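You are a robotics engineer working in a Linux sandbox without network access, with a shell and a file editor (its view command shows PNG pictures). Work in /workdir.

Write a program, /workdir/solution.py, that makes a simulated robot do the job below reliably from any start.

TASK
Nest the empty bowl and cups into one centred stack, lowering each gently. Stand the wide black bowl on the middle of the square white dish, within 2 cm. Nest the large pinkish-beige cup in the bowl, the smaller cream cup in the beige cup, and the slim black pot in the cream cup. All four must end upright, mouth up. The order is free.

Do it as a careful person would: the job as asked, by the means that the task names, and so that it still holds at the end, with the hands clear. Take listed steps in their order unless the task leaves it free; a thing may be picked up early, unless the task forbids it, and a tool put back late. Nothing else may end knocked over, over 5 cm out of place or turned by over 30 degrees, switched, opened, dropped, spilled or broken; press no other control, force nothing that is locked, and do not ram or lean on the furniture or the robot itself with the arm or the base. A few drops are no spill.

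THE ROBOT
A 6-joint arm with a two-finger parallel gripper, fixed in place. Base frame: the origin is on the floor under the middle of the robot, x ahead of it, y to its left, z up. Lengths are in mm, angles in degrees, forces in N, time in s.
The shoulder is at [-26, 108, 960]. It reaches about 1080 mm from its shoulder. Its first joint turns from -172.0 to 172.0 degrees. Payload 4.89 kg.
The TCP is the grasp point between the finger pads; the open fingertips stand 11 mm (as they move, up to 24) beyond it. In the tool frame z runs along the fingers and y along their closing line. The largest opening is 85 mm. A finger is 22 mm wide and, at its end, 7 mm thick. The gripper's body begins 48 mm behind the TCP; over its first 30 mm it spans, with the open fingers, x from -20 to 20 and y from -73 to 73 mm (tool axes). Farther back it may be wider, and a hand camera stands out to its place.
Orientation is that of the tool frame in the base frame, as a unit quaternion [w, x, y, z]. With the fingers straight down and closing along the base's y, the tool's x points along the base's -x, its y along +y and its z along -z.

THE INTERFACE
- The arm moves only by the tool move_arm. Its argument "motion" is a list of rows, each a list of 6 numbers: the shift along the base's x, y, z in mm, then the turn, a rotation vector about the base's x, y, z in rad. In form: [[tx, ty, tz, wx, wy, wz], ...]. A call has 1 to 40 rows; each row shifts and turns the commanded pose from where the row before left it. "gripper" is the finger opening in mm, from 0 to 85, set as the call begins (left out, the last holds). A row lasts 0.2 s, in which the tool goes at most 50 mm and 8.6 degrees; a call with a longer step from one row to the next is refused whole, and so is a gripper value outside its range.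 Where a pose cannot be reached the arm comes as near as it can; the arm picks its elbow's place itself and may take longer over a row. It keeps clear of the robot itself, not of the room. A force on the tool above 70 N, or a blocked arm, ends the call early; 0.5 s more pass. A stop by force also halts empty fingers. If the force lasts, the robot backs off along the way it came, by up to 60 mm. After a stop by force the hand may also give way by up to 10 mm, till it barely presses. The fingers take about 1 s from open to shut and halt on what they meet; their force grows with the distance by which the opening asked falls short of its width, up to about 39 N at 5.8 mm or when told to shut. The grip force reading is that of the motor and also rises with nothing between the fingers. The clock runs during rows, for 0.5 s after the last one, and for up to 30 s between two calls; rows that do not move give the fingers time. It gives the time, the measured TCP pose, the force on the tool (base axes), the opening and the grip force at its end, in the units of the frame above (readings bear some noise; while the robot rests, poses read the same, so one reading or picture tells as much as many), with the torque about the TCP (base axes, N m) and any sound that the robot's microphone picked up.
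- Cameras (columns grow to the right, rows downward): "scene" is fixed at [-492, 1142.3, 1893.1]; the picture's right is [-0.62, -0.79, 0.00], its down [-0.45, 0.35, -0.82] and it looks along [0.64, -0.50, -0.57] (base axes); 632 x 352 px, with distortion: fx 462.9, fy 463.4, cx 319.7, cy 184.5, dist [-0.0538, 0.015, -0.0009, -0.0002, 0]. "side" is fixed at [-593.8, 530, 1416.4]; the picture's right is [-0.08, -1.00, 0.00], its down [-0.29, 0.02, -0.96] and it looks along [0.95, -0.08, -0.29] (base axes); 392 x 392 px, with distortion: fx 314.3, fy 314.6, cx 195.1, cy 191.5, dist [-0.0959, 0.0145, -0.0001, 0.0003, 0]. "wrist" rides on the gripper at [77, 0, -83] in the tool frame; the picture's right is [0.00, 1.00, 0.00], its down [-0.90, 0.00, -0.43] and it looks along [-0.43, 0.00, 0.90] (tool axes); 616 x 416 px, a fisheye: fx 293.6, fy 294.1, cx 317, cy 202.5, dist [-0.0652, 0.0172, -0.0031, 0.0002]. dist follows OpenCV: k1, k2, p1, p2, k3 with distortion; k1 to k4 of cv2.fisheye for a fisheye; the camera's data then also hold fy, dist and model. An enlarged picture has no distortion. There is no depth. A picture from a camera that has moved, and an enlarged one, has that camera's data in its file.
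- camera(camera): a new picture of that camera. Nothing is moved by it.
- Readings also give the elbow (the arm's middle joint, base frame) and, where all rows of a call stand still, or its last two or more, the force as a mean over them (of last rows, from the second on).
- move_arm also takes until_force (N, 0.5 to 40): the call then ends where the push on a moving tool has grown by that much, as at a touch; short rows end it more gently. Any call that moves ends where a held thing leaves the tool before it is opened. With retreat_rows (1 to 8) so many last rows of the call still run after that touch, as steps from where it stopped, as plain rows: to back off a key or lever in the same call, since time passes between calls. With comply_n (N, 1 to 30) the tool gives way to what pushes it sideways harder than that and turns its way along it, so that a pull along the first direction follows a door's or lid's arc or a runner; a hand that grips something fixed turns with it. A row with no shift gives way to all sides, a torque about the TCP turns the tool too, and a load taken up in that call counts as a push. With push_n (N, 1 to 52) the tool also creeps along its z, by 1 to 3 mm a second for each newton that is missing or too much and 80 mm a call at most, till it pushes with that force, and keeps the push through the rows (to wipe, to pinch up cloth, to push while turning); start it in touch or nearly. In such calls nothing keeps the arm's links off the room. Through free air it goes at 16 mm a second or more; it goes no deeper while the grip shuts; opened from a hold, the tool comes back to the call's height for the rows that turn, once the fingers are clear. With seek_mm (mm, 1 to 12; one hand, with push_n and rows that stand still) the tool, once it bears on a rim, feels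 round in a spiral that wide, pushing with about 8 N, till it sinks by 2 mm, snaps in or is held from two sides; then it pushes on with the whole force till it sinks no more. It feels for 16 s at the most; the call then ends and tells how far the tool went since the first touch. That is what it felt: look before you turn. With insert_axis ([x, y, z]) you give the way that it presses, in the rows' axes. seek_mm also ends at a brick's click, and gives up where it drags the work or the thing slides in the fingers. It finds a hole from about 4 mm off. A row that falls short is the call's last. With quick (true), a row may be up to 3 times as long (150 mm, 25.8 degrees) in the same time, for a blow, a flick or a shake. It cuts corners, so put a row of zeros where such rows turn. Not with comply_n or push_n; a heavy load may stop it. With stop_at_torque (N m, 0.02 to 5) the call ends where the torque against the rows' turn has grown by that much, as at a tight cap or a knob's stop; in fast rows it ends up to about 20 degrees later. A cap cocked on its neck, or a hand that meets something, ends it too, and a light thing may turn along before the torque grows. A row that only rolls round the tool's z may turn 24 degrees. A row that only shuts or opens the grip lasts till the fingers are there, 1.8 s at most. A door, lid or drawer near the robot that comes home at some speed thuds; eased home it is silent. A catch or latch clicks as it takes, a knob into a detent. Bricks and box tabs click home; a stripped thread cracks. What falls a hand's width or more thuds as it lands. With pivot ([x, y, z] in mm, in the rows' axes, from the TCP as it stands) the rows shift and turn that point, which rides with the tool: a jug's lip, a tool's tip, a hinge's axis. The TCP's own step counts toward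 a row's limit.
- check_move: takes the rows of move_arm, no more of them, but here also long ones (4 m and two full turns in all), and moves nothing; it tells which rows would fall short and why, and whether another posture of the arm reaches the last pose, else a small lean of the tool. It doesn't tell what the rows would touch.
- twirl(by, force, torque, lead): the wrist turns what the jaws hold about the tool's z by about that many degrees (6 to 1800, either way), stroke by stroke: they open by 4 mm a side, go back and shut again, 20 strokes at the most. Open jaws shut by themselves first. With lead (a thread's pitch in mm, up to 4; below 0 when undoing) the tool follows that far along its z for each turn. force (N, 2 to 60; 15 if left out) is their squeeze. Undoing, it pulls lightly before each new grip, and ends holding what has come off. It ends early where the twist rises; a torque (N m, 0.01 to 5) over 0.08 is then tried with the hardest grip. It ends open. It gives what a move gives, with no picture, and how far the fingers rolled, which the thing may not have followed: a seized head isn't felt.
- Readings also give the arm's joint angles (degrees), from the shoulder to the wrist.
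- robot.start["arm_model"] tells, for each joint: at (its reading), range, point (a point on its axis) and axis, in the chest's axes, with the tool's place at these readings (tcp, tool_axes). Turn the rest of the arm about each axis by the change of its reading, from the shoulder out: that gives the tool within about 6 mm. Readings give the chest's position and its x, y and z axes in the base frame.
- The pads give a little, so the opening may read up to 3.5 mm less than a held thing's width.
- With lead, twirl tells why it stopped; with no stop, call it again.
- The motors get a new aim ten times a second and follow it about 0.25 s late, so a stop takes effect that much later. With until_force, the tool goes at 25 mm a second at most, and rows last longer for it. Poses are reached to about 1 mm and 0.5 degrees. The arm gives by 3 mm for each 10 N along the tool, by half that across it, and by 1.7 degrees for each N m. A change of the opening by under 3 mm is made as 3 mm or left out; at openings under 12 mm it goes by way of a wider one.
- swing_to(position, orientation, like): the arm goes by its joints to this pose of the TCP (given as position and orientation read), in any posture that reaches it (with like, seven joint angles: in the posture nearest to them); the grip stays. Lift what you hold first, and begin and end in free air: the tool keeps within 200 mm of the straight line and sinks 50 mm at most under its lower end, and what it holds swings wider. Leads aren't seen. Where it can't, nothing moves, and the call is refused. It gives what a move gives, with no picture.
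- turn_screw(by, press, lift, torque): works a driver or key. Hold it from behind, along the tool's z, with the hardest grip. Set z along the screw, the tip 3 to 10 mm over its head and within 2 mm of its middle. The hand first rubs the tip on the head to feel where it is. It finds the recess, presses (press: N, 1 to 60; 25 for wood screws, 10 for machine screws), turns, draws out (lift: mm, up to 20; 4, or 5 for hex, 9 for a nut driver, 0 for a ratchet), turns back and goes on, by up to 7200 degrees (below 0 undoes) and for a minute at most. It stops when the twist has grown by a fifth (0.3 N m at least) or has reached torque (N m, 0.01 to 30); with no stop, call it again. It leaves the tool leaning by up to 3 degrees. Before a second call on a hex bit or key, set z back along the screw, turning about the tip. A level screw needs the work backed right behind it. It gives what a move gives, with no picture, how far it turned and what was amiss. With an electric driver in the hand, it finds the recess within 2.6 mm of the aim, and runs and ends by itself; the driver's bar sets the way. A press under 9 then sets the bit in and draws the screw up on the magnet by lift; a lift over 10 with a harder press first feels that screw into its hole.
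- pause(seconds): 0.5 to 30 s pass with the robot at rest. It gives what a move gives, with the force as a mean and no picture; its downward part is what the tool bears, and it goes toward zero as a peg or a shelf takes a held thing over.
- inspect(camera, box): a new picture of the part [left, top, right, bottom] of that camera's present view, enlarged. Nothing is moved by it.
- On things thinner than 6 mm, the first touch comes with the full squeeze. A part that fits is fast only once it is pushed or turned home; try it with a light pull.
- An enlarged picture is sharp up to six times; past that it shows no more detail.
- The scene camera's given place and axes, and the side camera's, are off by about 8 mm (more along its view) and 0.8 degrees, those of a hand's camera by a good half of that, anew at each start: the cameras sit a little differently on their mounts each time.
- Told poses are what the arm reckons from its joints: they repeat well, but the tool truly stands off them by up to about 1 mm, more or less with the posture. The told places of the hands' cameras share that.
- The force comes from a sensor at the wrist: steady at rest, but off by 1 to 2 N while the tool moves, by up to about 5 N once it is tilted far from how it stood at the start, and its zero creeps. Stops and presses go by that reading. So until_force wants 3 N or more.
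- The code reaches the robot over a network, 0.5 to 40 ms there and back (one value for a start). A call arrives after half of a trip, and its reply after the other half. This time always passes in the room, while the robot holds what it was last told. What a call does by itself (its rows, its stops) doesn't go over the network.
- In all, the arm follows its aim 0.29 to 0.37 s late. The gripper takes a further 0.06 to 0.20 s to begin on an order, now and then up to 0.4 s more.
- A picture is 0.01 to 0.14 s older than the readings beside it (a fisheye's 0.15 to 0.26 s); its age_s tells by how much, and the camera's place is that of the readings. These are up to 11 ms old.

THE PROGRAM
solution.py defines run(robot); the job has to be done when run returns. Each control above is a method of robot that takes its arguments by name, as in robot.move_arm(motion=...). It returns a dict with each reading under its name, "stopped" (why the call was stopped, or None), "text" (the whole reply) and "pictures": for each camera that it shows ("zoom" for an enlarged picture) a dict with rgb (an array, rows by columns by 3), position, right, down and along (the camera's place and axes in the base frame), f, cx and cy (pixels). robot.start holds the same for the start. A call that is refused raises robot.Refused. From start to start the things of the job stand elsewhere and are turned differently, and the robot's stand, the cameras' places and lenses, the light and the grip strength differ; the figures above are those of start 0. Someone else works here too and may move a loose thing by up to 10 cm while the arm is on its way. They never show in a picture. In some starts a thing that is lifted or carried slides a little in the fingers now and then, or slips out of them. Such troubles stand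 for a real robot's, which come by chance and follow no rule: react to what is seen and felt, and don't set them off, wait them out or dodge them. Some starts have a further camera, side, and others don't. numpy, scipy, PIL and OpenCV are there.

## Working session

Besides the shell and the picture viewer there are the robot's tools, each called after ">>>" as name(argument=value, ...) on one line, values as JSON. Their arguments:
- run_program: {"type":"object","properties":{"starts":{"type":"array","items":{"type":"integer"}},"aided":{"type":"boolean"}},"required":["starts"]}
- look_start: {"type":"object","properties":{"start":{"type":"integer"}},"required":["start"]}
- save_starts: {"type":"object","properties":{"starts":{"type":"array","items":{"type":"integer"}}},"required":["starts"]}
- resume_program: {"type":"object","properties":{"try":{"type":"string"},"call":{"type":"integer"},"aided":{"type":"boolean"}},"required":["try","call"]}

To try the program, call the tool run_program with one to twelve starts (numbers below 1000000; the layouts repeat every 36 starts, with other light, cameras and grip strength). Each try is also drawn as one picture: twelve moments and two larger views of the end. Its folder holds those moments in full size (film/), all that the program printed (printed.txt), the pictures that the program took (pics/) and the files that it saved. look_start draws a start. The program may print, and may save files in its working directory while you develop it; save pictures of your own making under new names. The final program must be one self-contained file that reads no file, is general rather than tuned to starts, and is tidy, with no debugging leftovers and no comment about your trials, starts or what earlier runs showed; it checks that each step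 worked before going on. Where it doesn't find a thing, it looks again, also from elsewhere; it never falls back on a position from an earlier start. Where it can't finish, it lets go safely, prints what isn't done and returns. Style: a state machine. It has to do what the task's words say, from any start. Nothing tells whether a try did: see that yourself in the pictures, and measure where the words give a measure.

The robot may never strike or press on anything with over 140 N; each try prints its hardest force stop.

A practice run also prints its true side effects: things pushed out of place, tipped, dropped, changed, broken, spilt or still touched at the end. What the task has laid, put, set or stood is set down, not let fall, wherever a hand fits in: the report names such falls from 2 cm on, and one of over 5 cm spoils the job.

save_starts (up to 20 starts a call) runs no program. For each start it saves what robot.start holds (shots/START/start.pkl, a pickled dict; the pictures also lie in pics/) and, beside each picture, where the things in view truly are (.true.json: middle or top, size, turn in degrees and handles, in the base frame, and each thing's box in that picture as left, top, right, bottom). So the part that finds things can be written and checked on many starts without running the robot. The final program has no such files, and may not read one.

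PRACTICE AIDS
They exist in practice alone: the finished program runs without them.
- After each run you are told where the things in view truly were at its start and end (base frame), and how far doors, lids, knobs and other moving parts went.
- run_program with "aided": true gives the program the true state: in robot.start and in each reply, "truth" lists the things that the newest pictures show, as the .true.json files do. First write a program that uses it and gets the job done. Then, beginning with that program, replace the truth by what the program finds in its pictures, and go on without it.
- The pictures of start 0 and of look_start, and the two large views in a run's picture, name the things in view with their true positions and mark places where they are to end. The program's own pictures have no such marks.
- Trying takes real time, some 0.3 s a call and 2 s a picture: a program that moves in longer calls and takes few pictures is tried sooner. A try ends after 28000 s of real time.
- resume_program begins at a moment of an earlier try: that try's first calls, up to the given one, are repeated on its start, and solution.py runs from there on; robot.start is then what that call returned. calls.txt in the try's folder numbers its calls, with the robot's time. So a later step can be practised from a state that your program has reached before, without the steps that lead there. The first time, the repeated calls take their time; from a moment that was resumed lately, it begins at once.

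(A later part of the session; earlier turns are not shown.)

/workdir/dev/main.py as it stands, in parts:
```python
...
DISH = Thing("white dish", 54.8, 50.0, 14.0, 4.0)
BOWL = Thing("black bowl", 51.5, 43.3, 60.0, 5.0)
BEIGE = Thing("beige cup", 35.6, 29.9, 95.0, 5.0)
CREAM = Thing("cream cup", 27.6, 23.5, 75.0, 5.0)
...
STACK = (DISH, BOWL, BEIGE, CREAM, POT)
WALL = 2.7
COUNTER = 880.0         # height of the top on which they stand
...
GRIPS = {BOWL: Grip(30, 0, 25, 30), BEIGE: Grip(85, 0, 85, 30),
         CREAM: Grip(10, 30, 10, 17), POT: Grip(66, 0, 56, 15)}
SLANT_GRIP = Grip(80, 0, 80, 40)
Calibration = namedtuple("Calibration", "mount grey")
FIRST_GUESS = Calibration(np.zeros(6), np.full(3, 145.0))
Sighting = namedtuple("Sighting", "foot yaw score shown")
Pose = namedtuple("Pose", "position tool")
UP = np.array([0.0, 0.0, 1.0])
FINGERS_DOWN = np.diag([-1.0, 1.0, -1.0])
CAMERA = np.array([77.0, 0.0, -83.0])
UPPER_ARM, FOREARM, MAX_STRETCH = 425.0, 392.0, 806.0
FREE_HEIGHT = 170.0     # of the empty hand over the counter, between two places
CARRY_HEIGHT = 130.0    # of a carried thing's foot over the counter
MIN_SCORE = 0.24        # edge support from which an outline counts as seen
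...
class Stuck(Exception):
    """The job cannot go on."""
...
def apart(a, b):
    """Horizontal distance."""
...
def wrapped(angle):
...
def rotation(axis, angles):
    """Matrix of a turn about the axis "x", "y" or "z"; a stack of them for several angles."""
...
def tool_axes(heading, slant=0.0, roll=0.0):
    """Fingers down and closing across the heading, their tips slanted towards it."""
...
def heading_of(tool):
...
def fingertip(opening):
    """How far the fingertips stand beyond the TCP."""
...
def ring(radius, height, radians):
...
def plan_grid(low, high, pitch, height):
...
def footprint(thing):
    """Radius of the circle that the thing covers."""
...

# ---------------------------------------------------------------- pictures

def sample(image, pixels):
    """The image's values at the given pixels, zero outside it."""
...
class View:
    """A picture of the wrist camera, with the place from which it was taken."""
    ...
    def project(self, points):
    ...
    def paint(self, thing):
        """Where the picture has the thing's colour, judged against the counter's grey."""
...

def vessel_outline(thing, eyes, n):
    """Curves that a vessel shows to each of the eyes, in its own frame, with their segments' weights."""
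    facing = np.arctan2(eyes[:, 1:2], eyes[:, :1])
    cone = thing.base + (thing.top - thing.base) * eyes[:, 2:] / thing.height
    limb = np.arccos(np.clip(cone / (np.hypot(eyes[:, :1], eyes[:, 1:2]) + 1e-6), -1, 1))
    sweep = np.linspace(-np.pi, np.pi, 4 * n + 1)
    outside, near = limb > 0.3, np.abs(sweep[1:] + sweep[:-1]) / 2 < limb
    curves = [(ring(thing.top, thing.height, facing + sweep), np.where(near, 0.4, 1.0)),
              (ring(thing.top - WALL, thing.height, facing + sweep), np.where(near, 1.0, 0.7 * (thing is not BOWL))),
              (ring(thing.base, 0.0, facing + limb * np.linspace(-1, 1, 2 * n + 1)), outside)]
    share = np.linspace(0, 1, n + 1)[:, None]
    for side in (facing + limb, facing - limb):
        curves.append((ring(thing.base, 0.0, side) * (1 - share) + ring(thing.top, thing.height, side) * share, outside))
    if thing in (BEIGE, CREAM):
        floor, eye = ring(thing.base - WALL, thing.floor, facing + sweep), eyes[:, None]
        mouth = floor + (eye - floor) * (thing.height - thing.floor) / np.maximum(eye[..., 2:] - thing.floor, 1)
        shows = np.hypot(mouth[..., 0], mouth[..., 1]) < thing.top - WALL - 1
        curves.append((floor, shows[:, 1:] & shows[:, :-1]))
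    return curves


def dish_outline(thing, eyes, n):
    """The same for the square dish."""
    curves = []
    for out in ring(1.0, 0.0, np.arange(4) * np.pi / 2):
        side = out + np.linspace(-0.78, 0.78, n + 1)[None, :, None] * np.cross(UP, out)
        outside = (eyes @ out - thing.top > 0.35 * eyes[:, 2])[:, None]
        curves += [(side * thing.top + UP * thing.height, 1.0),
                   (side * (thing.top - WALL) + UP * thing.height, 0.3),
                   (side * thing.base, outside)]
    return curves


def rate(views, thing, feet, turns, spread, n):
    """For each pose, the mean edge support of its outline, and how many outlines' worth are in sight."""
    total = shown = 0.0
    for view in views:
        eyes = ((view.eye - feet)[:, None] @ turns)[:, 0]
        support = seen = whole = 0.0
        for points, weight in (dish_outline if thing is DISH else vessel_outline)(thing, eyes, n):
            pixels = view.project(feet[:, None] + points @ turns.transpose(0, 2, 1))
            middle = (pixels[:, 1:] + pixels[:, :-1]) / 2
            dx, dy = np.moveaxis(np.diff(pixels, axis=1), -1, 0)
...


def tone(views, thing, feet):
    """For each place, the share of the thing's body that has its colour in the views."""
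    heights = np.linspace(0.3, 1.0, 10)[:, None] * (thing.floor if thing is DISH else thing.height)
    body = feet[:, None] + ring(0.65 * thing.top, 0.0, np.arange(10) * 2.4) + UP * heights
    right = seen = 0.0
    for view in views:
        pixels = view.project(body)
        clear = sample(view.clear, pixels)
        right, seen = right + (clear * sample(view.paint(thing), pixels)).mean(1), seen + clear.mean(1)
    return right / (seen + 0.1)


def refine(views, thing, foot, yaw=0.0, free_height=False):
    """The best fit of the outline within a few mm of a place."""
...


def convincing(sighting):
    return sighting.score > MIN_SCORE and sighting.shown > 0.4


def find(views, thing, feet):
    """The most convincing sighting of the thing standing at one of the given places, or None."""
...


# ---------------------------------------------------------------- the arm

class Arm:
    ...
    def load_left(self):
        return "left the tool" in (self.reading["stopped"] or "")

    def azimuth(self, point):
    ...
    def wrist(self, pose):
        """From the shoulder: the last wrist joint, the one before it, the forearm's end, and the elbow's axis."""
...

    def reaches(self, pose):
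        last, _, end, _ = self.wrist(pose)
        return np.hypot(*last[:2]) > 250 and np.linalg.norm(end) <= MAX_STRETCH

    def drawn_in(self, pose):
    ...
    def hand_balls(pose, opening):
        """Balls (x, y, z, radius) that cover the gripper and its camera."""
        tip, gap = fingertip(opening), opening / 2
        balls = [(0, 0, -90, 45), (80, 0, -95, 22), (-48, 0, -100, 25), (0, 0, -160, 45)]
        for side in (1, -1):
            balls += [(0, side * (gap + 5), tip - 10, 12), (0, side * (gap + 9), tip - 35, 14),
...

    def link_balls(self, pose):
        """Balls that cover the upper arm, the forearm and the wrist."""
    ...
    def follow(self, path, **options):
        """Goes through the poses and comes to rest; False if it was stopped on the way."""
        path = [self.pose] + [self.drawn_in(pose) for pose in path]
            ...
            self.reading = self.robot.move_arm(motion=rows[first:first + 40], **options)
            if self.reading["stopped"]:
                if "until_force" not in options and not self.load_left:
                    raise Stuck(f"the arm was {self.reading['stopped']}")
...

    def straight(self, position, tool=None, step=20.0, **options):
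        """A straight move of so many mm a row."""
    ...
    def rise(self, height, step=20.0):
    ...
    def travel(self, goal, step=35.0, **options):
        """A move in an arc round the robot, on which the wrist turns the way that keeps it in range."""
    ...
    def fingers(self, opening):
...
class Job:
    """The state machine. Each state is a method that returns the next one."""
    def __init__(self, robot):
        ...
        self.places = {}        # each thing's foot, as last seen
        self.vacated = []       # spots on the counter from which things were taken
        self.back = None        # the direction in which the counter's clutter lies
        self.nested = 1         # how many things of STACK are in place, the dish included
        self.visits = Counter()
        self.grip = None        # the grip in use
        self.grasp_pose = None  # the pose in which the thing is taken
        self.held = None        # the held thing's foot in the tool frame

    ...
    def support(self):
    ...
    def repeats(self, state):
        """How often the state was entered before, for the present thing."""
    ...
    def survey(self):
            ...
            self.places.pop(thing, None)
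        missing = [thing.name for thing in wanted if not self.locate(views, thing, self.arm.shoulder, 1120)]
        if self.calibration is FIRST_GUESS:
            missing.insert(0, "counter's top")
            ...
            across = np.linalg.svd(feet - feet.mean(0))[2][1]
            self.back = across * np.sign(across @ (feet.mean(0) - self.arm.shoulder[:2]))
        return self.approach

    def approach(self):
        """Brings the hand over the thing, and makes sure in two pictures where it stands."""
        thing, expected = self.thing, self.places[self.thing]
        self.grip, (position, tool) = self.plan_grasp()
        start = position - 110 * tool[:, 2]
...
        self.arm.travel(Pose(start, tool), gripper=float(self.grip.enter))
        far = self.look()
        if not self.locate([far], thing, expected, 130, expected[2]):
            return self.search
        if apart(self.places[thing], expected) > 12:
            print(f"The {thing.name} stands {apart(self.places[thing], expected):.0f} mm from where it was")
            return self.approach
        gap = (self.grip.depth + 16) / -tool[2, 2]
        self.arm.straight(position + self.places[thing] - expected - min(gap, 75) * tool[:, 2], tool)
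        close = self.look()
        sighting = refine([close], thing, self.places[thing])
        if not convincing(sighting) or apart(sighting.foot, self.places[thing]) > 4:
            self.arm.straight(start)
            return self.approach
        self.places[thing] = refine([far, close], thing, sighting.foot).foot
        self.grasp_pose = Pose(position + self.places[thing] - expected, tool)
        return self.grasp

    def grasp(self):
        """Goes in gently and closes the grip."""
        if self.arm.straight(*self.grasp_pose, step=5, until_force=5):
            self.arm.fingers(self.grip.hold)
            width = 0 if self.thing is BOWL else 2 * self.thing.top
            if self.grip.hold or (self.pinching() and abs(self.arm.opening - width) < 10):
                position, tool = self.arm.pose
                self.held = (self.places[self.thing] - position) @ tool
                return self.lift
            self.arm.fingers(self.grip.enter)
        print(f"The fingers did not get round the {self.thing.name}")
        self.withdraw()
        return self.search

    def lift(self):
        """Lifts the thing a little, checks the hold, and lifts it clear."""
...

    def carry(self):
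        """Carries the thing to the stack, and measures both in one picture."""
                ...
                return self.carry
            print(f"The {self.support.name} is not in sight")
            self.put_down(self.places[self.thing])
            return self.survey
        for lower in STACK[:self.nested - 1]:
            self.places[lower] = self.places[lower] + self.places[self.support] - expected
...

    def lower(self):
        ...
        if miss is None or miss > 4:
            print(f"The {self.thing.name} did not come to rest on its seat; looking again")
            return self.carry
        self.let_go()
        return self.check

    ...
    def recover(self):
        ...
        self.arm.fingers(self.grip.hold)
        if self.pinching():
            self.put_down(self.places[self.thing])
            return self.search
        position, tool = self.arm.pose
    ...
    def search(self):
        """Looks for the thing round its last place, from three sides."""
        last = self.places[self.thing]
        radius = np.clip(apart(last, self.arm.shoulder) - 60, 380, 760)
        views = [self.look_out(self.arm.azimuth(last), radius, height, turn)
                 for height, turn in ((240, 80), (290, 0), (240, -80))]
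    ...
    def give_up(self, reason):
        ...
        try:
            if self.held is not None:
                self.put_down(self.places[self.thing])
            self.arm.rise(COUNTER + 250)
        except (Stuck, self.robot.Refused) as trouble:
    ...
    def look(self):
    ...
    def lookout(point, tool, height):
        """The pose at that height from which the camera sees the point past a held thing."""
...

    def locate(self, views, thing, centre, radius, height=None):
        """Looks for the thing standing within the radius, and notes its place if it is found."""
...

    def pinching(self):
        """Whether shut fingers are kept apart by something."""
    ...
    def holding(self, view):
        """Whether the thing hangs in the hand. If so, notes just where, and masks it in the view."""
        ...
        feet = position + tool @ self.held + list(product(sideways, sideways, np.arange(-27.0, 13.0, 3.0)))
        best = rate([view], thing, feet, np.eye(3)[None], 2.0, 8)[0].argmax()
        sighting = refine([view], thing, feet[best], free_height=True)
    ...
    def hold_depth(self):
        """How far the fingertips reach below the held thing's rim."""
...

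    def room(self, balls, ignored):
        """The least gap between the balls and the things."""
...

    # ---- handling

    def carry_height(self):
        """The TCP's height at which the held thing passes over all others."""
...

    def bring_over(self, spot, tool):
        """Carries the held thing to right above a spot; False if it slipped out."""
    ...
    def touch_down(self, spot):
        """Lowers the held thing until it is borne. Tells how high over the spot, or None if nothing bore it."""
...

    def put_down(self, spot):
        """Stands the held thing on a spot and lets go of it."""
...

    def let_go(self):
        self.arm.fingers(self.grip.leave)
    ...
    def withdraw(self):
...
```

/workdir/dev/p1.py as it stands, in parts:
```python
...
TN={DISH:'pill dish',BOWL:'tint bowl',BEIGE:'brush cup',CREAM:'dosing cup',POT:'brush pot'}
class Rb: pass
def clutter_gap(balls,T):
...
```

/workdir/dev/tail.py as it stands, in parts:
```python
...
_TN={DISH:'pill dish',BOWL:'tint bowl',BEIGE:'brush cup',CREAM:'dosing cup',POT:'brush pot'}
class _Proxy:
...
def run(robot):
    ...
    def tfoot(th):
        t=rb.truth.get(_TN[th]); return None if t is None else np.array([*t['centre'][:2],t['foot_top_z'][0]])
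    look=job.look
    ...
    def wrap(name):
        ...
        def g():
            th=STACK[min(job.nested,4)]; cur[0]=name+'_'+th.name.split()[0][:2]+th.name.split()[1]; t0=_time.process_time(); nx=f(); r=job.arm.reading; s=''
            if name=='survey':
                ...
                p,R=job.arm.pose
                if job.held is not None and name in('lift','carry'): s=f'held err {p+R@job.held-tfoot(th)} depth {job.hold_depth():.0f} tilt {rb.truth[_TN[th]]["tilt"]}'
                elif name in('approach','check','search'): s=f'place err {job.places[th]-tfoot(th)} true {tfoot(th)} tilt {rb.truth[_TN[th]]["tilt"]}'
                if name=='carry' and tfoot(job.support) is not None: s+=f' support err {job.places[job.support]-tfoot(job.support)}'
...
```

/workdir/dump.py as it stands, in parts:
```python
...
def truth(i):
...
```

```bash
cd /workdir && cp dev/main.py dev/main_v1.py && python3 - <<'E'
s=open('dev/main.py').read()
def rep(a,b,n=1):
    global s
    assert s.count(a)==n,(a,s.count(a))
    s=s.replace(a,b)
def between(a,b,new):
    global s
    i=s.index(a); j=s.index(b,i)
    s=s[:i]+new+s[j:]

rep('''Sighting = namedtuple("Sighting", "foot yaw score shown")''','''Sighting = namedtuple("Sighting", "foot yaw lying score shown")''')
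rep('''# ---------------------------------------------------------------- pictures
''','''def lying_frame(thing):
    """Base and axes of a vessel that lies on its side, its middle over the origin and its mouth towards x."""
    axes = rotation("y", np.degrees(np.arctan2(thing.height, thing.top - thing.base)))
    return UP * (thing.top + thing.base) / 2 - axes[:, 2] * thing.height / 2, axes


def hand_on(thing, grip, heading, slant):
    """The poses, from the foot of the upright thing, in which the hand takes it with that grip."""
    tips = UP * (thing.height - grip.depth)
    if thing is BOWL:
        wall = thing.top - WALL / 2 - (thing.top - thing.base) * grip.depth / thing.height
        for side in (1, -1):
            tool = tool_axes(heading, slant, 7.0 * side)
            yield Pose(tips + side * wall * tool_axes(heading)[:, 1] - fingertip(0) * tool[:, 2], tool)
    else:
        tool = tool_axes(heading, slant)
        yield Pose(tips + 12 * UP - (fingertip(grip.hold or 2 * thing.top) - 12) * tool[:, 2], tool)


# ---------------------------------------------------------------- pictures
''')
between('def vessel_outline','    share = np.linspace(0, 1, n + 1)[:, None]','''def vessel_outline(thing, eyes, n):
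    """Curves that a vessel shows to each of the eyes, in its own frame, with their segments' weights."""
    facing = np.arctan2(eyes[:, 1:2], eyes[:, :1])
    cone = thing.base + (thing.top - thing.base) * eyes[:, 2:] / thing.height
    limb = np.arccos(np.clip(cone / (np.hypot(eyes[:, :1], eyes[:, 1:2]) + 1e-6), -1, 1))
    sweep = np.linspace(-np.pi, np.pi, 4 * n + 1)
    outside, near = limb > 0.3, np.abs(sweep[1:] + sweep[:-1]) / 2 < limb
    above, below = eyes[:, 2:] > thing.height, eyes[:, 2:] < 0
    curves = [(ring(thing.top, thing.height, facing + sweep), np.where(above, 1.0 - 0.6 * near, near)),
              (ring(thing.top - WALL, thing.height, facing + sweep), above * np.where(near, 1.0, 0.7 * (thing is not BOWL))),
              (ring(thing.base, 0.0, facing + limb * np.linspace(-1, 1, 2 * n + 1)), outside)]
    if below.any():
        curves.append((ring(thing.base, 0.0, facing + sweep), below & ~near))
''')
rep('''        shows = np.hypot(mouth[..., 0], mouth[..., 1]) < thing.top - WALL - 1
''','''        shows = above & (np.hypot(mouth[..., 0], mouth[..., 1]) < thing.top - WALL - 1)
''')
rep('''def dish_outline(thing, eyes, n):''','''def lying_outline(thing, eyes, n):
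    """The same for a vessel on its side."""
    base, axes = lying_frame(thing)
    return [(base + points @ axes.T, weight) for points, weight in vessel_outline(thing, (eyes - base) @ axes, n)]


def dish_outline(thing, eyes, n):''')
rep('''def rate(views, thing, feet, turns, spread, n):
    """For each pose, the mean edge support of its outline, and how many outlines' worth are in sight."""
    total = shown = 0.0
''','''def rate(views, thing, feet, yaws, spread, n, lying=False):
    """For each pose, the mean edge support of its outline, and how many outlines' worth are in sight."""
    outline = dish_outline if thing is DISH else lying_outline if lying else vessel_outline
    turns = rotation("z", np.atleast_1d(yaws))
    total = shown = 0.0
''')
rep('in (dish_outline if thing is DISH else vessel_outline)(thing, eyes, n):','in outline(thing, eyes, n):')
rep('''def tone(views, thing, feet):''','''def tone(views, thing, feet, lying):''')
rep('''(thing.floor if thing is DISH else thing.height)
''','''(thing.floor if thing is DISH else thing.top if lying else thing.height)
''')
between('def refine(','def convincing','''def refine(views, thing, foot, yaw=0.0, lying=False, free_height=False):
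    """The best fit of the outline within a few mm of a place."""
    span = np.arange(-2.0, 3.0)
    moves = np.array(list(product(span, span, span if free_height else [0], 1.5 * span if lying or thing is DISH else [0])))
    pose = np.r_[foot, yaw]
    for step in (2.0, 1.0, 0.5, 0.25):
        poses = pose + moves * step
        scores, shown = rate(views, thing, poses[:, :3], poses[:, 3], 1.5 if step > 1 else 0.5, 16, lying)
        best = scores.argmax()
        pose = poses[best]
    return Sighting(pose[:3], pose[3], lying, scores[best], shown[best])


''')
between('def find(','# ---------------------------------------------------------------- the arm','''def sightings(views, thing, feet, lying):
    """The convincing sightings of the thing at the given places, each with its worth."""
    feet = feet[tone(views, thing, feet, lying) > 0.45] if len(feet) else feet
    if not len(feet):
        return
    yaws = np.arange(0.0, 360.0 if lying else 90.0 if thing is DISH else 1.0, 9.0)
    scores = np.array([rate(views, thing, feet, yaw, 2.0, 4, lying)[0] for yaw in yaws])
    yaws, scores = yaws[scores.argmax(0)], scores.max(0)
    for _ in range(5):
        best = scores.argmax()
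        if scores[best] <= 0:
            break
        for flip in (0.0, 180.0) if lying else (0.0,):
            sighting = refine(views, thing, feet[best], yaws[best] + flip, lying)
            colour = tone(views, thing, sighting.foot[None], lying)[0]
            if convincing(sighting) and colour > 0.6:
                yield sighting.score * colour, sighting
        scores[apart(feet, feet[best]) < 12] = 0


def find(views, thing, feet, may_lie):
    """The best sighting of the thing at one of the given places, or None."""
    found = [entry for lying in {False, may_lie} for entry in sightings(views, thing, feet, lying)]
    return max(found, key=lambda entry: entry[0])[1] if found else None


''')

# arm
rep('''        return "left the tool" in (self.reading["stopped"] or "")
''','''        return "left the tool" in (self.reading["stopped"] or "") or "thud" in self.reading["text"]
''')
rep('''        """Goes through the poses and comes to rest; False if it was stopped on the way."""''','''        """Goes through the poses and comes to rest; False if it ended at a touch or lost its load."""''')
rep('''            if self.reading["stopped"]:
                if "until_force"''','''            if self.reading["stopped"] or self.load_left:
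                if "until_force"''')

# job
rep('''        self.vacated = []  ''','''        self.unsure = set()     # things that were lost from sight or from the hand, and may have toppled
        self.toppled = {}       # for each thing on its side, the heading of its mouth
        self.vacated = []  ''')
rep('''        self.grasp_pose = None  # the pose in which the thing is taken
''','''        self.hold = None        # the hand's pose on the thing, from the upright thing's foot
''')
rep('''        missing = [thing.name for thing in wanted if not self.locate(views, thing, self.arm.shoulder, 1120)]
''','''        missing = [thing.name for thing in wanted if not self.locate(views, thing, self.arm.shoulder, 1120)]
''')
between('    def approach(self):','    def carry(self):','''    def approach(self):
        """Brings the hand over the thing, and makes sure in two pictures where it is."""
        thing, expected, lying = self.thing, self.places[self.thing], self.thing in self.toppled
        self.grip, self.hold = self.plan_grasp()
        position, tool = self.grasp_pose(self.hold)
        start = position - (40 if lying else 110) * tool[:, 2]
        start[2] = max(start[2], COUNTER + FREE_HEIGHT)
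        self.arm.rise(COUNTER + FREE_HEIGHT)
        self.arm.travel(Pose(start, tool), gripper=float(self.grip.enter))
        far = self.look()
        if not self.locate([far], thing, expected, 130, expected[2]):
            return self.search
        near, facing = self.grasp_pose(self.hold)
        if apart(near, position) > 12 or np.abs(facing - tool).max() > 0.3:
            print(f"The {thing.name} is not as it was last seen; coming in anew")
            return self.approach
        gap = (self.grip.depth + 16) / -tool[2, 2]
        self.arm.straight(near - min(gap, 75) * facing[:, 2], facing)
        close = self.look()
        sighting = refine([close], thing, self.places[thing], self.toppled.get(thing, 0.0), lying)
        if not convincing(sighting) or apart(sighting.foot, self.places[thing]) > 4:
            self.arm.straight(start)
            return self.approach
        self.note(thing, refine([far, close], thing, sighting.foot, sighting.yaw, lying))
        return self.grasp

    def grasp(self):
        """Goes in gently and closes the grip."""
        if self.arm.straight(*self.grasp_pose(self.hold), step=5, until_force=5):
            self.arm.fingers(self.grip.hold)
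            width = 0 if self.thing is BOWL else 2 * self.thing.top
            if self.grip.hold or (self.pinching() and abs(self.arm.opening - width) < 10):
                position, tool = self.arm.pose
                self.held = (self.stance()[0] - position) @ tool
                return self.stage if self.thing in self.toppled else self.lift
            self.arm.fingers(self.grip.enter)
        print(f"The fingers did not get round the {self.thing.name}")
        self.withdraw()
        return self.search

    def lift(self):
        """Lifts the thing a little and checks the hold."""
        origin = self.places[self.thing]
        if origin[2] < COUNTER + 1:
            self.vacated.append(origin)
        if not (self.arm.rise(self.arm.pose.position[2] + 25, step=5) and self.holding(self.look())):
            return self.recover
        if self.hold_depth() < 0.45 * self.grip.depth:
            print(f"The {self.thing.name} has slid in the fingers; taking it anew")
            self.put_down()
            return self.approach
        return self.stage if self.grip is SLANT_GRIP else self.carry

    def stage(self):
        """Stands a far, toppled or badly held thing on a free spot, to take it anew from straight above."""
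        thing = self.thing
        if self.toppled.pop(thing, None) is not None:
            print(f"The {thing.name} lies on its side; standing it up")
        spots = [spot for spot in self.vacated or [self.places[thing]]
                 if self.arm.reaches(Pose(spot + 190 * UP, tool_axes(self.arm.azimuth(spot))))
                 and self.room(np.r_[spot + 50 * UP, thing.top][None], [thing]) > 10]
        self.places[thing], tool = self.plan_placing(spots, [thing])
        self.hold = self.hold._replace(tool=tool)
        if not self.bring_over(self.places[thing], tool) or not self.holding(self.look()):
            return self.recover
        self.put_down()
        return self.approach

''')
rep('''            print(f"The {self.support.name} is not in sight")
            self.put_down(self.places[self.thing])
            return self.survey
''','''            print(f"The {self.support.name} is not in its place")
            self.put_down()
            if self.support is DISH:
                return self.survey
            self.nested -= 1
            return self.check
''')
rep('''            print(f"The {self.thing.name} did not come to rest on its seat; looking again")
            return self.carry
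''','''            print(f"The {self.thing.name} did not come to rest on its seat")
            return self.stage if self.repeats(self.lower) % 2 else self.carry
''')
rep('''        if self.pinching():
            self.put_down(self.places[self.thing])
''','''        if self.pinching():
            self.put_down()
''')
rep('''        last = self.places[self.thing]
        radius''','''        last = self.places[self.thing]
        self.unsure.add(self.thing)
        radius''')
rep('''            if self.held is not None:
                self.put_down(self.places[self.thing])
''','''            if self.held is not None:
                self.put_down()
''')
between('    def locate(self','    def pinching','''    def locate(self, views, thing, centre, radius, height=COUNTER):
        """Looks for the thing within the radius, and notes its place if it is found."""
        feet = plan_grid(centre - radius, centre + radius, 4.0, height).reshape(-1, 3)
        feet = feet[(apart(feet, centre) < radius) & (apart(feet, self.arm.shoulder) > 200)]
        raised = height > COUNTER + 1
        stacked = STACK[:self.nested + 1] if raised or thing is self.support else ()
        for other, foot in self.places.items():
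            if other is not thing and other not in stacked:
                feet = feet[apart(feet, foot) > thing.base + other.base - 5]
        sighting = find(views, thing, feet, thing in self.unsure and not raised)
        if sighting:
            self.note(thing, sighting)
        elif thing is not DISH:
            self.unsure.add(thing)
        return sighting is not None

    def note(self, thing, sighting):
        self.places[thing] = sighting.foot
        self.toppled.pop(thing, None)
        if sighting.lying:
            self.toppled[thing] = sighting.yaw

''')
rep('''        best = rate([view], thing, feet, np.eye(3)[None], 2.0, 8)[0].argmax()''','''        best = rate([view], thing, feet, 0.0, 2.0, 8)[0].argmax()''')
between('    def room(self','    # ---- handling','''    def stance(self):
        """The middle of the present thing's base, and its axes."""
        if self.thing not in self.toppled:
            return self.places[self.thing], np.eye(3)
        (base, axes), turn = lying_frame(self.thing), rotation("z", self.toppled[self.thing])
        return self.places[self.thing] + turn @ base, turn @ axes

    def grasp_pose(self, hold):
        base, axes = self.stance()
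        return Pose(base + axes @ hold.position, axes @ hold.tool)

    def room(self, balls, ignored):
        """The least gap between the balls and the things."""
        gaps = [np.inf]
        for thing, foot in self.places.items():
            if thing not in ignored:
                beside = np.maximum(apart(balls[:, :3], foot) - footprint(thing), 0)
                above = np.maximum(balls[:, 2] - foot[2] - thing.height, 0)
                gaps.append((np.hypot(beside, above) - balls[:, 3]).min())
        return min(gaps)

    def merit(self, pose, opening, foot, ignored):
        """Favours poses with room round the arm, the hand away from the clutter and the wrist little turned."""
        hand = self.arm.hand_balls(pose, opening)
        room = self.room(np.r_[hand, self.arm.link_balls(pose)], ignored)
        low = hand[hand[:, 2] - hand[:, 3] < COUNTER + 110]
        behind = np.max((low[:, :2] - foot[:2]) @ self.back + low[:, 3], initial=0.0)
        return min(room, 25.0) - 0.2 * behind - 0.04 * abs(self.arm.twist(pose))

    def holds(self):
        """The ways to take the thing, each as a cost, a grip and a pose on it.

        A standing thing is taken as steeply as the arm's reach allows. A toppled one is taken
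        at a slant that keeps the hand off the counter both before and after it is turned up.
        """
        thing, azimuth = self.thing, self.arm.azimuth(self.places[self.thing])
        if thing in self.toppled:
            ways = [(0.3 * abs(slant - 45), heading, sign * slant)
                    for slant in np.arange(25.0, 61.0, 5.0) for heading, sign in ((0.0, 1), (180.0, -1))]
        else:
            ways = [(0.0, azimuth + turn, 0.0) for turn in np.arange(-90.0, 91.0, 15.0)]
            ways += [(0.5 * slant, azimuth + turn, slant)
                     for slant in np.arange(5.0, 66.0, 5.0) for turn in np.arange(-30.0, 31.0, 15.0)]
        for cost, heading, slant in ways:
            grip = SLANT_GRIP if slant and thing is not BOWL else GRIPS[thing]
            for hold in hand_on(thing, grip, heading, slant):
                if self.arm.clears_counter(Pose(hold.position + COUNTER * UP, hold.tool)):
                    yield cost + 30 * (grip is SLANT_GRIP), grip, hold

    def plan_grasp(self):
        """The best grip and pose on the thing that the arm can get into."""
        thing, foot = self.thing, self.places[self.thing]
        ignored = STACK[:self.nested + 1] if foot[2] > COUNTER + 1 else [thing]
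        options = []
        for cost, grip, hold in self.holds():
            pose = self.grasp_pose(hold)
            if self.arm.reaches(pose) and self.arm.reaches(Pose(pose.position + 35 * UP, pose.tool)):
                options.append((self.merit(pose, grip.enter, foot, ignored) - cost, grip, hold))
        if not options:
            raise Stuck(f"the {thing.name} is out of reach")
        return max(options, key=lambda option: option[0])[1:]

    def plan_placing(self, spots, ignored):
        """The best of the spots for the held thing, and the tool's axes for setting it there upright."""
        lean = rotation("z", -heading_of(self.hold.tool)) @ self.hold.tool
        options = []
        for spot, turn in product(spots, np.arange(-135.0, 136.0, 15.0)):
            tool = rotation("z", self.arm.azimuth(spot) + turn) @ lean
            pose = Pose(spot - tool @ self.held, tool)
            poses = [pose, Pose(pose.position + CARRY_HEIGHT * UP, tool)]
            if spot[2] > COUNTER + 1:
                poses.append(self.lookout(spot, tool, self.carry_height()))
            if all(map(self.arm.reaches, poses)):
                options.append((self.merit(pose, self.grip.leave, spot, ignored), spot, tool))
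        if not options:
            raise Stuck(f"there is no place in reach for the {self.thing.name}")
        return max(options, key=lambda option: option[0])[1:]

''')
rep('''        return COUNTER + CARRY_HEIGHT - (self.arm.pose.tool @ self.held)[2]''','''        return COUNTER + CARRY_HEIGHT - (self.hold.tool @ self.held)[2]''')
between('    def put_down(self','    def let_go','''    def put_down(self):
        """Stands the held thing on its last place and lets go of it."""
        spot, (position, tool) = self.places[self.thing], self.arm.pose
        if apart(position + tool @ self.held, spot) > 12:
            self.bring_over(spot, self.hold.tool)
        self.touch_down(spot)
        self.let_go()

''')
rep('''    def reaches(self, pose):
        last, _, end, _ = self.wrist(pose)
        return np.hypot(*last[:2]) > 250 and np.linalg.norm(end) <= MAX_STRETCH
''','''    def twist(self, pose):
        """How far the hand is turned from facing away from the robot."""
        return wrapped(heading_of(pose.tool) - self.azimuth(pose.position))

    def clears_counter(self, pose):
        """Whether the gripper's body and its camera stay well above the counter."""
        return (pose.position[2] + BODY[:, :3] @ pose.tool[2] - BODY[:, 3]).min() > COUNTER + 15

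    def reaches(self, pose):
        last, _, end, _ = self.wrist(pose)
        return (np.hypot(*last[:2]) > 250 and np.linalg.norm(end) <= MAX_STRETCH
                and abs(self.twist(pose)) < 140 and self.clears_counter(pose))
''')
rep('''        balls = [(0, 0, -90, 45), (80, 0, -95, 22), (-48, 0, -100, 25), (0, 0, -160, 45)]
''','''        balls = list(BODY)
''')
rep('''CAMERA = np.array([77.0, 0.0, -83.0])
''','''CAMERA = np.array([77.0, 0.0, -83.0])
BODY = np.array([(0, 0, -90, 45), (80, 0, -95, 22), (-48, 0, -100, 25), (0, 0, -160, 45)])   # x, y, z, radius
''')
open('dev/main.py','w').write(s)
E
cat > dev/l1.py <<'E'
import sys,pickle,glob,time,numpy as np
sys.path.insert(0,'dev'); import main as M
np.set_printoptions(precision=1,suppress=True,linewidth=200)
def load(f):
    d=pickle.load(open(f,'rb')); c=d['cal']; return M.View(d['pic'],M.Pose(d['p'],d['R']),d['opening'],M.Calibration(c[0],c[-1])),d['truth']
if __name__=='__main__':
    fs=sorted(glob.glob('runs/009_start18/[0-9]*.pkl'))
    for idx,R in (([38],130),([39,40,41],280),(range(24,31),1120),(range(31,38),1120)):
        vs=[load(fs[i]) for i in idx]; views=[v for v,_ in vs]; c=np.array([361,-519,880.]) if R<1000 else np.array([0,0,880.])
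        feet=M.plan_grid(c-R,c+R,4.0,880.).reshape(-1,3); feet=feet[M.apart(feet,c)<R]
        for ly in (False,True):
            t=time.time(); r=sorted(M.sightings(views,M.CREAM,feet,ly),key=lambda e:-e[0])
            print(list(idx)[:1],ly,f'{time.time()-t:.1f}s',[(round(float(w),2),s.foot[:2].round(1).tolist(),round(float(s.yaw)%360)) for w,s in r[:4]])
    print(vs[-1][1]['dosing cup'])
E
python3 dev/l1.py
```

```text
[38] False 0.1s []
[38] True 0.2s []
[39] False 0.3s []
[39] True 1.7s [(0.44, [360.8, -519.0], 247), (0.27, [360.5, -519.8], 62), (0.24, [362.5, -514.5], 246), (0.21, [356.5, -517.0], 251)]
[24] False 2.7s []
[24] True 66.0s [(0.24, [417.2, -974.8], 305), (0.22, [649.2, -883.0], 309)]
[31] False 2.1s [(0.17, [362.5, -508.5], 0)]
[31] True 45.9s [(0.34, [361.0, -519.0], 247), (0.23, [589.5, -953.5], 282), (0.22, [360.2, -522.2], 73)]
{'name': 'dosing cup', 'centre': [361.0, -519.0, 905.0], 'size': [56.0, 53.0, 75.0], 'yaw': -25.0, 'tilt': 87, 'foot_top_z': [865.0, 945.0]}
```

```bash
cd /workdir && cat > dev/l2.py <<'E'
from l1 import *
import cv2
fs=sorted(glob.glob('runs/009_start18/[0-9]*.pkl'))
ims=[]
for i in (38,39,40,41):
    v,t=load(fs[i]); f=np.array([361,-519,880.])
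    s=M.refine([v],M.CREAM,f,247.,True); print(i,s,M.tone([v],M.CREAM,f[None],True),v.grey)
    im=v.rgb.astype(np.uint8).copy(); im[v.paint(M.CREAM)>0,2]=0
    T=M.rotation('z',s.yaw)
    for pts,w in M.lying_outline(M.CREAM,((v.eye-s.foot)@T)[None],16):
        px=v.project(s.foot+pts[0]@T.T); w=np.broadcast_to(w,(1,len(px)-1))[0]
        for a,b,k in zip(px,px[1:],w):
            if k>0: cv2.line(im,tuple(np.round(a).astype(int)),tuple(np.round(b).astype(int)),(255,0,0),1)
    c=v.project(f+25*M.UP).astype(int); im=np.pad(im,((90,90),(90,90),(0,0))); ims.append(cv2.resize(im[c[1]:c[1]+180,c[0]:c[0]+180],None,fx=1.6,fy=1.6))
cv2.imwrite('m.png',np.hstack(ims)[...,::-1])
E
python3 dev/l2.py
```

```text
38 Sighting(foot=array([ 361.5, -518.2,  880. ]), yaw=np.float64(246.625), lying=True, score=np.float64(0.5333242679266184), shown=np.float64(1.0)) [0.4] [146.5 134.2 124.9]
39 Sighting(foot=array([ 360.5, -518.8,  880. ]), yaw=np.float64(246.625), lying=True, score=np.float64(0.5046964657269981), shown=np.float64(1.0)) [0.8] [146.5 134.2 124.9]
40 Sighting(foot=array([ 360.8, -518.8,  880. ]), yaw=np.float64(247.0), lying=True, score=np.float64(0.46418690344033753), shown=np.float64(1.0)) [0.7] [146.5 134.2 124.9]
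41 Sighting(foot=array([ 361., -519.,  880.]), yaw=np.float64(247.0), lying=True, score=np.float64(0.43948939873540815), shown=np.float64(1.0)) [0.9] [146.5 134.2 124.9]
```

View /workdir/m.png

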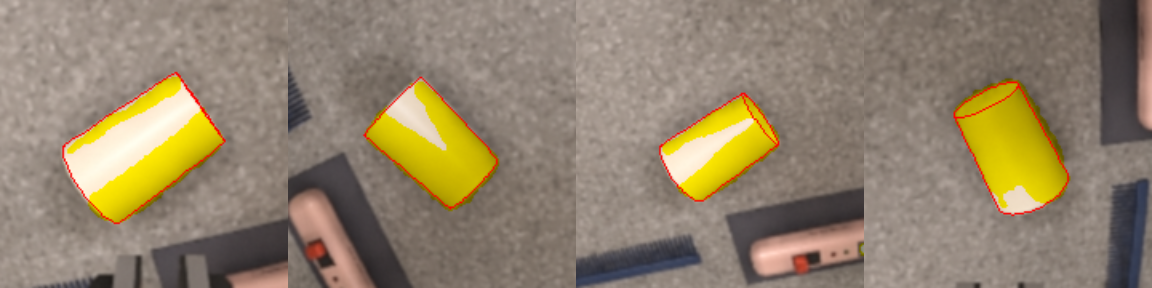

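```bash
cd /workdir && python3 - <<'E'
s=open('dev/main.py').read()
def rep(a,b,n=1):
    global s
    assert s.count(a)==n,(a,s.count(a))
    s=s.replace(a,b)
rep('''        pixels = view.project(body)
        clear = sample(view.clear, pixels)
        right, seen = right + (clear * sample(view.paint(thing), pixels)).mean(1), seen + clear.mean(1)
''','''        pixels, paint = view.project(body), view.paint(thing)
        if lying and thing in (BEIGE, CREAM):       # a pale side that faces the lamps looks white
            paint = np.maximum(paint, view.paint(DISH))
        clear = sample(view.clear, pixels)
        right, seen = right + (clear * sample(paint, pixels)).mean(1), seen + clear.mean(1)
''')
rep('''    return sighting.score > MIN_SCORE and sighting.shown > 0.4''','''    return sighting.score > MIN_SCORE + 0.04 * sighting.lying and sighting.shown > 0.4''')
rep('''        self.back = None        # the direction in which the counter's clutter lies
''','''        self.back = None        # the direction in which the counter's clutter lies
        self.rear = None        # how far that way a thing can be
''')
rep('''            self.back = across * np.sign(across @ (feet.mean(0) - self.arm.shoulder[:2]))
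''','''            self.back = across * np.sign(across @ (feet.mean(0) - self.arm.shoulder[:2]))
            self.rear = (feet @ self.back).max() + 170
''')
rep('''        raised = height > COUNTER + 1
''','''        if self.back is not None:
            feet = feet[feet[:, :2] @ self.back < self.rear]
        raised = height > COUNTER + 1
''')
open('dev/main.py','w').write(s)

t=open('dev/tail.py').read()
t=t.replace("""        t=rb.truth.get(_TN[th]); return None if t is None else np.array([*t['centre'][:2],t['foot_top_z'][0]])""","""        t=rb.truth.get(_TN[th]); return None if t is None else np.array([*t['centre'][:2],t['foot_top_z'][0] if t['tilt']<45 else COUNTER])""")
t=t.replace("""tilt {rb.truth[_TN[th]]["tilt"]}'
                if name=='carry'""","""tilt {rb.truth[_TN[th]]["tilt"]} {job.toppled.get(th,"")}'
                if name=='carry'""")
t=t.replace("""th=STACK[min(job.nested,4)]; cur""","""th=STACK[min(job.nested,4)]; SCENARIO(job,rb,name,th); cur""")
t+='''
def SCENARIO(job,rb,name,th): pass
'''
open('dev/tail.py','w').write(t)
E
cat > dev/topple.py <<'E'

_done=set()
def SCENARIO(job,rb,name,th):
    """push each cup over just before it is first approached"""
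    if name!='approach' or th in _done or th is BOWL: return
    _done.add(th); arm=job.arm; f=job.places[th]
    rng=np.random.default_rng(int(abs(f[0]*7+f[1]*13)))
    arm.rise(COUNTER+FREE_HEIGHT)
    if apart(f,arm.shoulder)>830:
        print('   (too far to topple)'); return
    arm.travel(Pose(f+190*UP,tool_axes(arm.azimuth(f))),gripper=0.0)
    job.locate([job.look()],th,f,130); f=job.places[th]
    rear=max(p[:2]@job.back for p in job.places.values())
    for k in range(200):
        a=rng.uniform(0,360); d=ring(1.0,0.0,np.radians(np.array(a))); L=th.height
        if min(job.room(np.r_[f+d*x+30*UP,r][None],[th]) for x,r in((L*.6,th.top),(L+th.base,th.top),(-th.top-20,20)))<12: continue
        e=(f+d*(L+th.base))[:2]@job.back
        lo=min(p[:2]@job.back for p in job.places.values())
        if e>rear+40 or e<lo+10: continue
        s=f-d*(th.top+22)+UP*(0.88*L+20)
        turn=wrapped(a-90-arm.azimuth(f)); turn=turn-180*np.sign(turn) if abs(turn)>90 else turn
        tool=tool_axes(arm.azimuth(f)+turn)
        if not(arm.reaches(Pose(s,tool)) and arm.reaches(Pose(s+d*70,tool))): continue
        arm.travel(Pose(np.r_[s[:2],COUNTER+190],tool)); arm.straight(s)
        arm.straight(s+d*(15+th.base*2.0),step=6); rb.pause(seconds=1.5); arm.rise(COUNTER+190)
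        print('   (toppled',th.name,'towards',round(a),'rel',round(wrapped(a-arm.azimuth(f))),')'); return
E
cat dev/main.py dev/tail.py dev/topple.py > solution.py; python3 -c "import solution"; sed -n 1,40p dev/p1.py
```

```text
import sys,pickle; sys.path[:0]=['/workdir/dev','/workdir']
from main import *
from dump import truth
np.set_printoptions(precision=0, suppress=True, linewidth=200)
TN={DISH:'pill dish',BOWL:'tint bowl',BEIGE:'brush cup',CREAM:'dosing cup',POT:'brush pot'}
class Rb: pass
def clutter_gap(balls,T):
    best=(999,'')
    for n,t in T.items():
        if n in TN.values() or 'size' not in t or 'foot_top_z' not in t: continue
        q=np.abs((balls[:,:3]-t['centre'])@rotation('z',float(t.get('yaw',0))))-np.array(t['size'])/2
        g=(np.linalg.norm(np.maximum(q,0),axis=1)-balls[:,3]).min()
        if g<best[0]: best=(round(g),n)
    return best
worst=[]
for i in range(36):
    rb=Rb(); rb.start=pickle.load(open(f'/workdir/shots/{i}/start.pkl','rb')); T=truth(i); j=Job(rb)
    if any(n not in T for n in TN.values()): print(i,'incomplete'); continue
    j.places={t:np.array([*T[n]['centre'][:2],880.]) for t,n in TN.items()}
    feet=np.array(list(j.places.values()))[:,:2]; a=np.linalg.svd(feet-feet.mean(0))[2][1]; j.back=a*np.sign(a@(feet.mean(0)-[60,0]))
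    out=f'{i:2d} back{bearing(j.back):4.0f}'
    def rep(tag,pose,op,ign,foot):
        b=np.r_[j.arm.hand_balls(pose,op),j.arm.link_balls(pose)]; r=j.room(b,ign); c=clutter_gap(b,T); worst.append((c,i,tag))
        return f' |{tag} t{wrapped(heading_of(pose.tool)-j.arm.azimuth(foot)):3.0f} s{np.degrees(np.arccos(-pose.tool[2,2])):2.0f} r{min(r,99):2.0f}'
    for j.nested in range(1,5):
        th=j.thing
        while True:
            j.grip,j.grasp_pose=j.plan_grasp(); out+=rep(th.name[6:9],j.grasp_pose,j.grip.enter,[th],j.places[th]); j.held=(j.places[th]-j.grasp_pose.position)@j.grasp_pose.tool; j.vacated.append(j.places[th])
            if j.grip is not SLANT_GRIP: break
            spots=[s for s in j.vacated if j.arm.reaches(Pose(s+230*UP,tool_axes(j.arm.azimuth(s)))) and j.room(np.r_[s+50*UP,th.top][None],[th])>10]
            s,tool=j.plan_placing(spots,[th]); out+=rep('stg',Pose(s-tool@j.held,tool),80,[th],s); j.places[th]=s
        s,tool=j.plan_placing([j.seat],STACK[:j.nested+1]); o=rep('put',Pose(s-tool@j.held,tool),j.grip.leave,STACK[:j.nested+1],s); j.places[th]=s
        if th in(BOWL,): out+=o
    print(out)
print(sorted(worst)[:8])
```

```bash
cd /workdir && sed -i 's/Pose(spot + 190 \* UP/Pose(spot + 230 * UP/' dev/main.py && cat > dev/p2.py <<'E'
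exec(open('dev/p1.py').read().split('worst=[]')[0])
from collections import defaultdict
worst=[]; stat=defaultdict(lambda:[0,0]); lw=[]
def take(j,tag,out,store):
    th=j.thing
    def rep(tag,pose,op,ign):
        b=np.r_[j.arm.hand_balls(pose,op),j.arm.link_balls(pose)]; r=j.room(b,ign); c=clutter_gap(b,T); store.append((c,round(min(r,99)),i,tag))
        out.append(f'|{tag} t{j.arm.twist(pose):3.0f} s{np.degrees(np.arccos(-pose.tool[2,2])):2.0f} r{min(r,99):2.0f}')
    while True:
        j.grip,j.hold=j.plan_grasp(); g=j.grasp_pose(j.hold); rep(tag,g,j.grip.enter,[th]); j.held=(j.stance()[0]-g.position)@g.tool
        ly=j.toppled.pop(th,None) is not None
        if not ly: j.vacated.append(j.places[th])
        if j.grip is not SLANT_GRIP and not ly: break
        spots=[s for s in j.vacated if j.arm.reaches(Pose(s+230*UP,tool_axes(j.arm.azimuth(s)))) and j.room(np.r_[s+50*UP,th.top][None],[th])>10]
        s,tool=j.plan_placing(spots,[th]); rep('stg',Pose(s-tool@j.held,tool),80,[th]); j.places[th]=s
    s,tool=j.plan_placing([j.seat],STACK[:j.nested+1]); rep('put',Pose(s-tool@j.held,tool),j.grip.leave,STACK[:j.nested+1]); return s
rng=np.random.default_rng(0)
for i in range(36):
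    rb=Rb(); rb.start=pickle.load(open(f'/workdir/shots/{i}/start.pkl','rb')); T=truth(i); j=Job(rb)
    if any(n not in T for n in TN.values()): continue
    j.places={t:np.array([*T[n]['centre'][:2],880.]) for t,n in TN.items()}
    feet=np.array(list(j.places.values()))[:,:2]; a=np.linalg.svd(feet-feet.mean(0))[2][1]; j.back=a*np.sign(a@(feet.mean(0)-[60,0]))
    out=[]
    for j.nested in range(1,5):
        th=j.thing; o=j.places[th]; s=take(j,th.name[6:9],out,worst); start=j.places[th]; vac=list(j.vacated)
        for k in range(4):
            p=start+(j.seat*[1,1,0]+[0,0,880]-start)*rng.uniform(0,.8)+[*rng.normal(0,30,2),0]
            if j.room(np.r_[p+20*UP,th.height/2+5][None],[th])<0: continue
            j.places[th]=p; j.toppled[th]=rng.uniform(0,360); yaw=j.toppled[th]; stat[th.name][1]+=1
            try: take(j,'lying '+th.name,[],lw); stat[th.name][0]+=1
            except Stuck as e: print('  ',i,e,round(apart(p,j.arm.shoulder)),round(wrapped(yaw-j.arm.azimuth(p))))
            j.toppled.clear(); j.vacated=list(vac)
        j.places[th]=s
    if i<3: print(i,*out)
print(sorted(worst)[:3], min(w[1] for w in worst)); print(dict(stat)); print(sorted(lw)[:8]); print(sorted(lw,key=lambda w:w[1])[:12]); print(len(lw),sum(w[1]<0 for w in lw))
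E
python3 dev/p2.py; cat dev/main.py dev/tail.py dev/topple.py > solution.py
```

```text
   0 there is no place in reach for the black bowl 790 -47
   0 there is no place in reach for the black bowl 772 -149
   0 there is no place in reach for the black bowl 762 -54
0 |bow t 58 s 7 r99 |put t 11 s 7 r99 |cup t-30 s 0 r86 |put t-45 s 0 r99 |cup t  0 s 0 r99 |put t-45 s 0 r99 |pot t  0 s45 r99 |stg t-30 s45 r88 |pot t-30 s 0 r99 |put t-45 s 0 r99
1 |bow t -4 s 7 r99 |put t 11 s 7 r99 |cup t-45 s 0 r24 |put t-45 s 0 r99 |cup t-45 s 0 r99 |put t-45 s 0 r99 |pot t-15 s15 r99 |stg t-30 s15 r99 |pot t-30 snan r99 |put t-45 snan r99
2 |bow t -4 s 7 r99 |put t 10 s 7 r99 |cup t  0 s 0 r90 |put t-45 s 0 r87 |cup t-30 s 0 r81 |put t-45 s 0 r99 |pot t-30 s15 r99 |stg t  0 s15 r99 |pot t  0 s 0 r99 |put t-45 s 0 r99
   4 the black pot is out of reach 749 -27
   6 the black pot is out of reach 830 41
   10 the black pot is out of reach 344 157
   13 there is no place in reach for the black bowl 759 175
   13 the black bowl is out of reach 858 31
   13 the black bowl is out of reach 781 16
   13 there is no place in reach for the black bowl 789 43
   14 there is no place in reach for the black bowl 842 85
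   14 there is no place in reach for the black bowl 653 -37
   14 there is no place in reach for the black bowl 841 142
   14 there is no place in reach for the black bowl 871 137
   15 there is no place in reach for the black bowl 730 -95
   15 there is no place in reach for the black bowl 736 -85
   15 the black bowl is out of reach 789 -16
   15 there is no place in reach for the black bowl 742 -100
   18 there is no place in reach for the black bowl 874 82
   21 there is no place in reach for the black bowl 752 129
   21 there is no place in reach for the black bowl 791 159
   21 there is no place in reach for the black bowl 756 101
   21 there is no place in reach for the black bowl 717 -19
   22 there is no place in reach for the black bowl 822 -129
   22 there is no place in reach for the black bowl 660 84
   22 the black bowl is out of reach 752 -12
   22 there is no place in reach for the black bowl 774 142
   24 there is no place in reach for the black bowl 845 -60
   24 the black bowl is out of reach 797 16
   24 there is no place in reach for the black bowl 717 -66
   27 there is no place in reach for the black bowl 783 -143
   27 there is no place in reach for the black bowl 823 148
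   28 there is no place in reach for the black bowl 717 -152
   28 there is no place in reach for the black bowl 798 -136
   28 there is no place in reach for the black bowl 639 -76
   28 there is no place in reach for the black bowl 700 69
   33 the black pot is out of reach 825 -28
   35 the black bowl is out of reach 732 15
[((70, 'heated hair brush'), 47, 29, 'cup'), ((96, 'heated hair brush'), 73, 32, 'cup'), ((97, 'heated hair brush'), 99, 26, 'cup')] 24
{'black bowl': [70, 104], 'beige cup': [66, 66], 'cream cup': [104, 104], 'black pot': [94, 98]}
[((18, 'heated hair brush'), 79, 33, 'lying beige cup'), ((22, 'heated hair brush'), 99, 18, 'lying black pot'), ((29, 'heated hair brush'), 29, 8, 'lying cream cup'), ((29, 'nail buffer'), 34, 33, 'lying beige cup'), ((32, 'heated hair brush'), 99, 29, 'lying black pot'), ((34, 'heated hair brush'), 43, 21, 'lying beige cup'), ((35, 'heat mat'), 1, 8, 'lying black pot'), ((35, 'heated hair brush'), 83, 26, 'lying black pot')]
[((999, ''), -25, 13, 'lying black pot'), ((999, ''), -22, 2, 'lying cream cup'), ((999, ''), -22, 12, 'lying black pot'), ((95, 'heat mat'), -22, 16, 'lying black pot'), ((999, ''), -22, 17, 'lying cream cup'), ((999, ''), -11, 12, 'lying black pot'), ((999, ''), -8, 28, 'lying black pot'), ((999, ''), -5, 3, 'lying beige cup'), ((999, ''), -4, 1, 'lying beige cup'), ((999, ''), -4, 23, 'lying beige cup'), ((999, ''), -3, 25, 'lying beige cup'), ((999, ''), -1, 2, 'lying cream cup')]
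1364 13/workdir/dev/p2.py:8: RuntimeWarning: invalid value encountered in arccos
  out.append(f'|{tag} t{j.arm.twist(pose):3.0f} s{np.degrees(np.arccos(-pose.tool[2,2])):2.0f} r{min(r,99):2.0f}')
```

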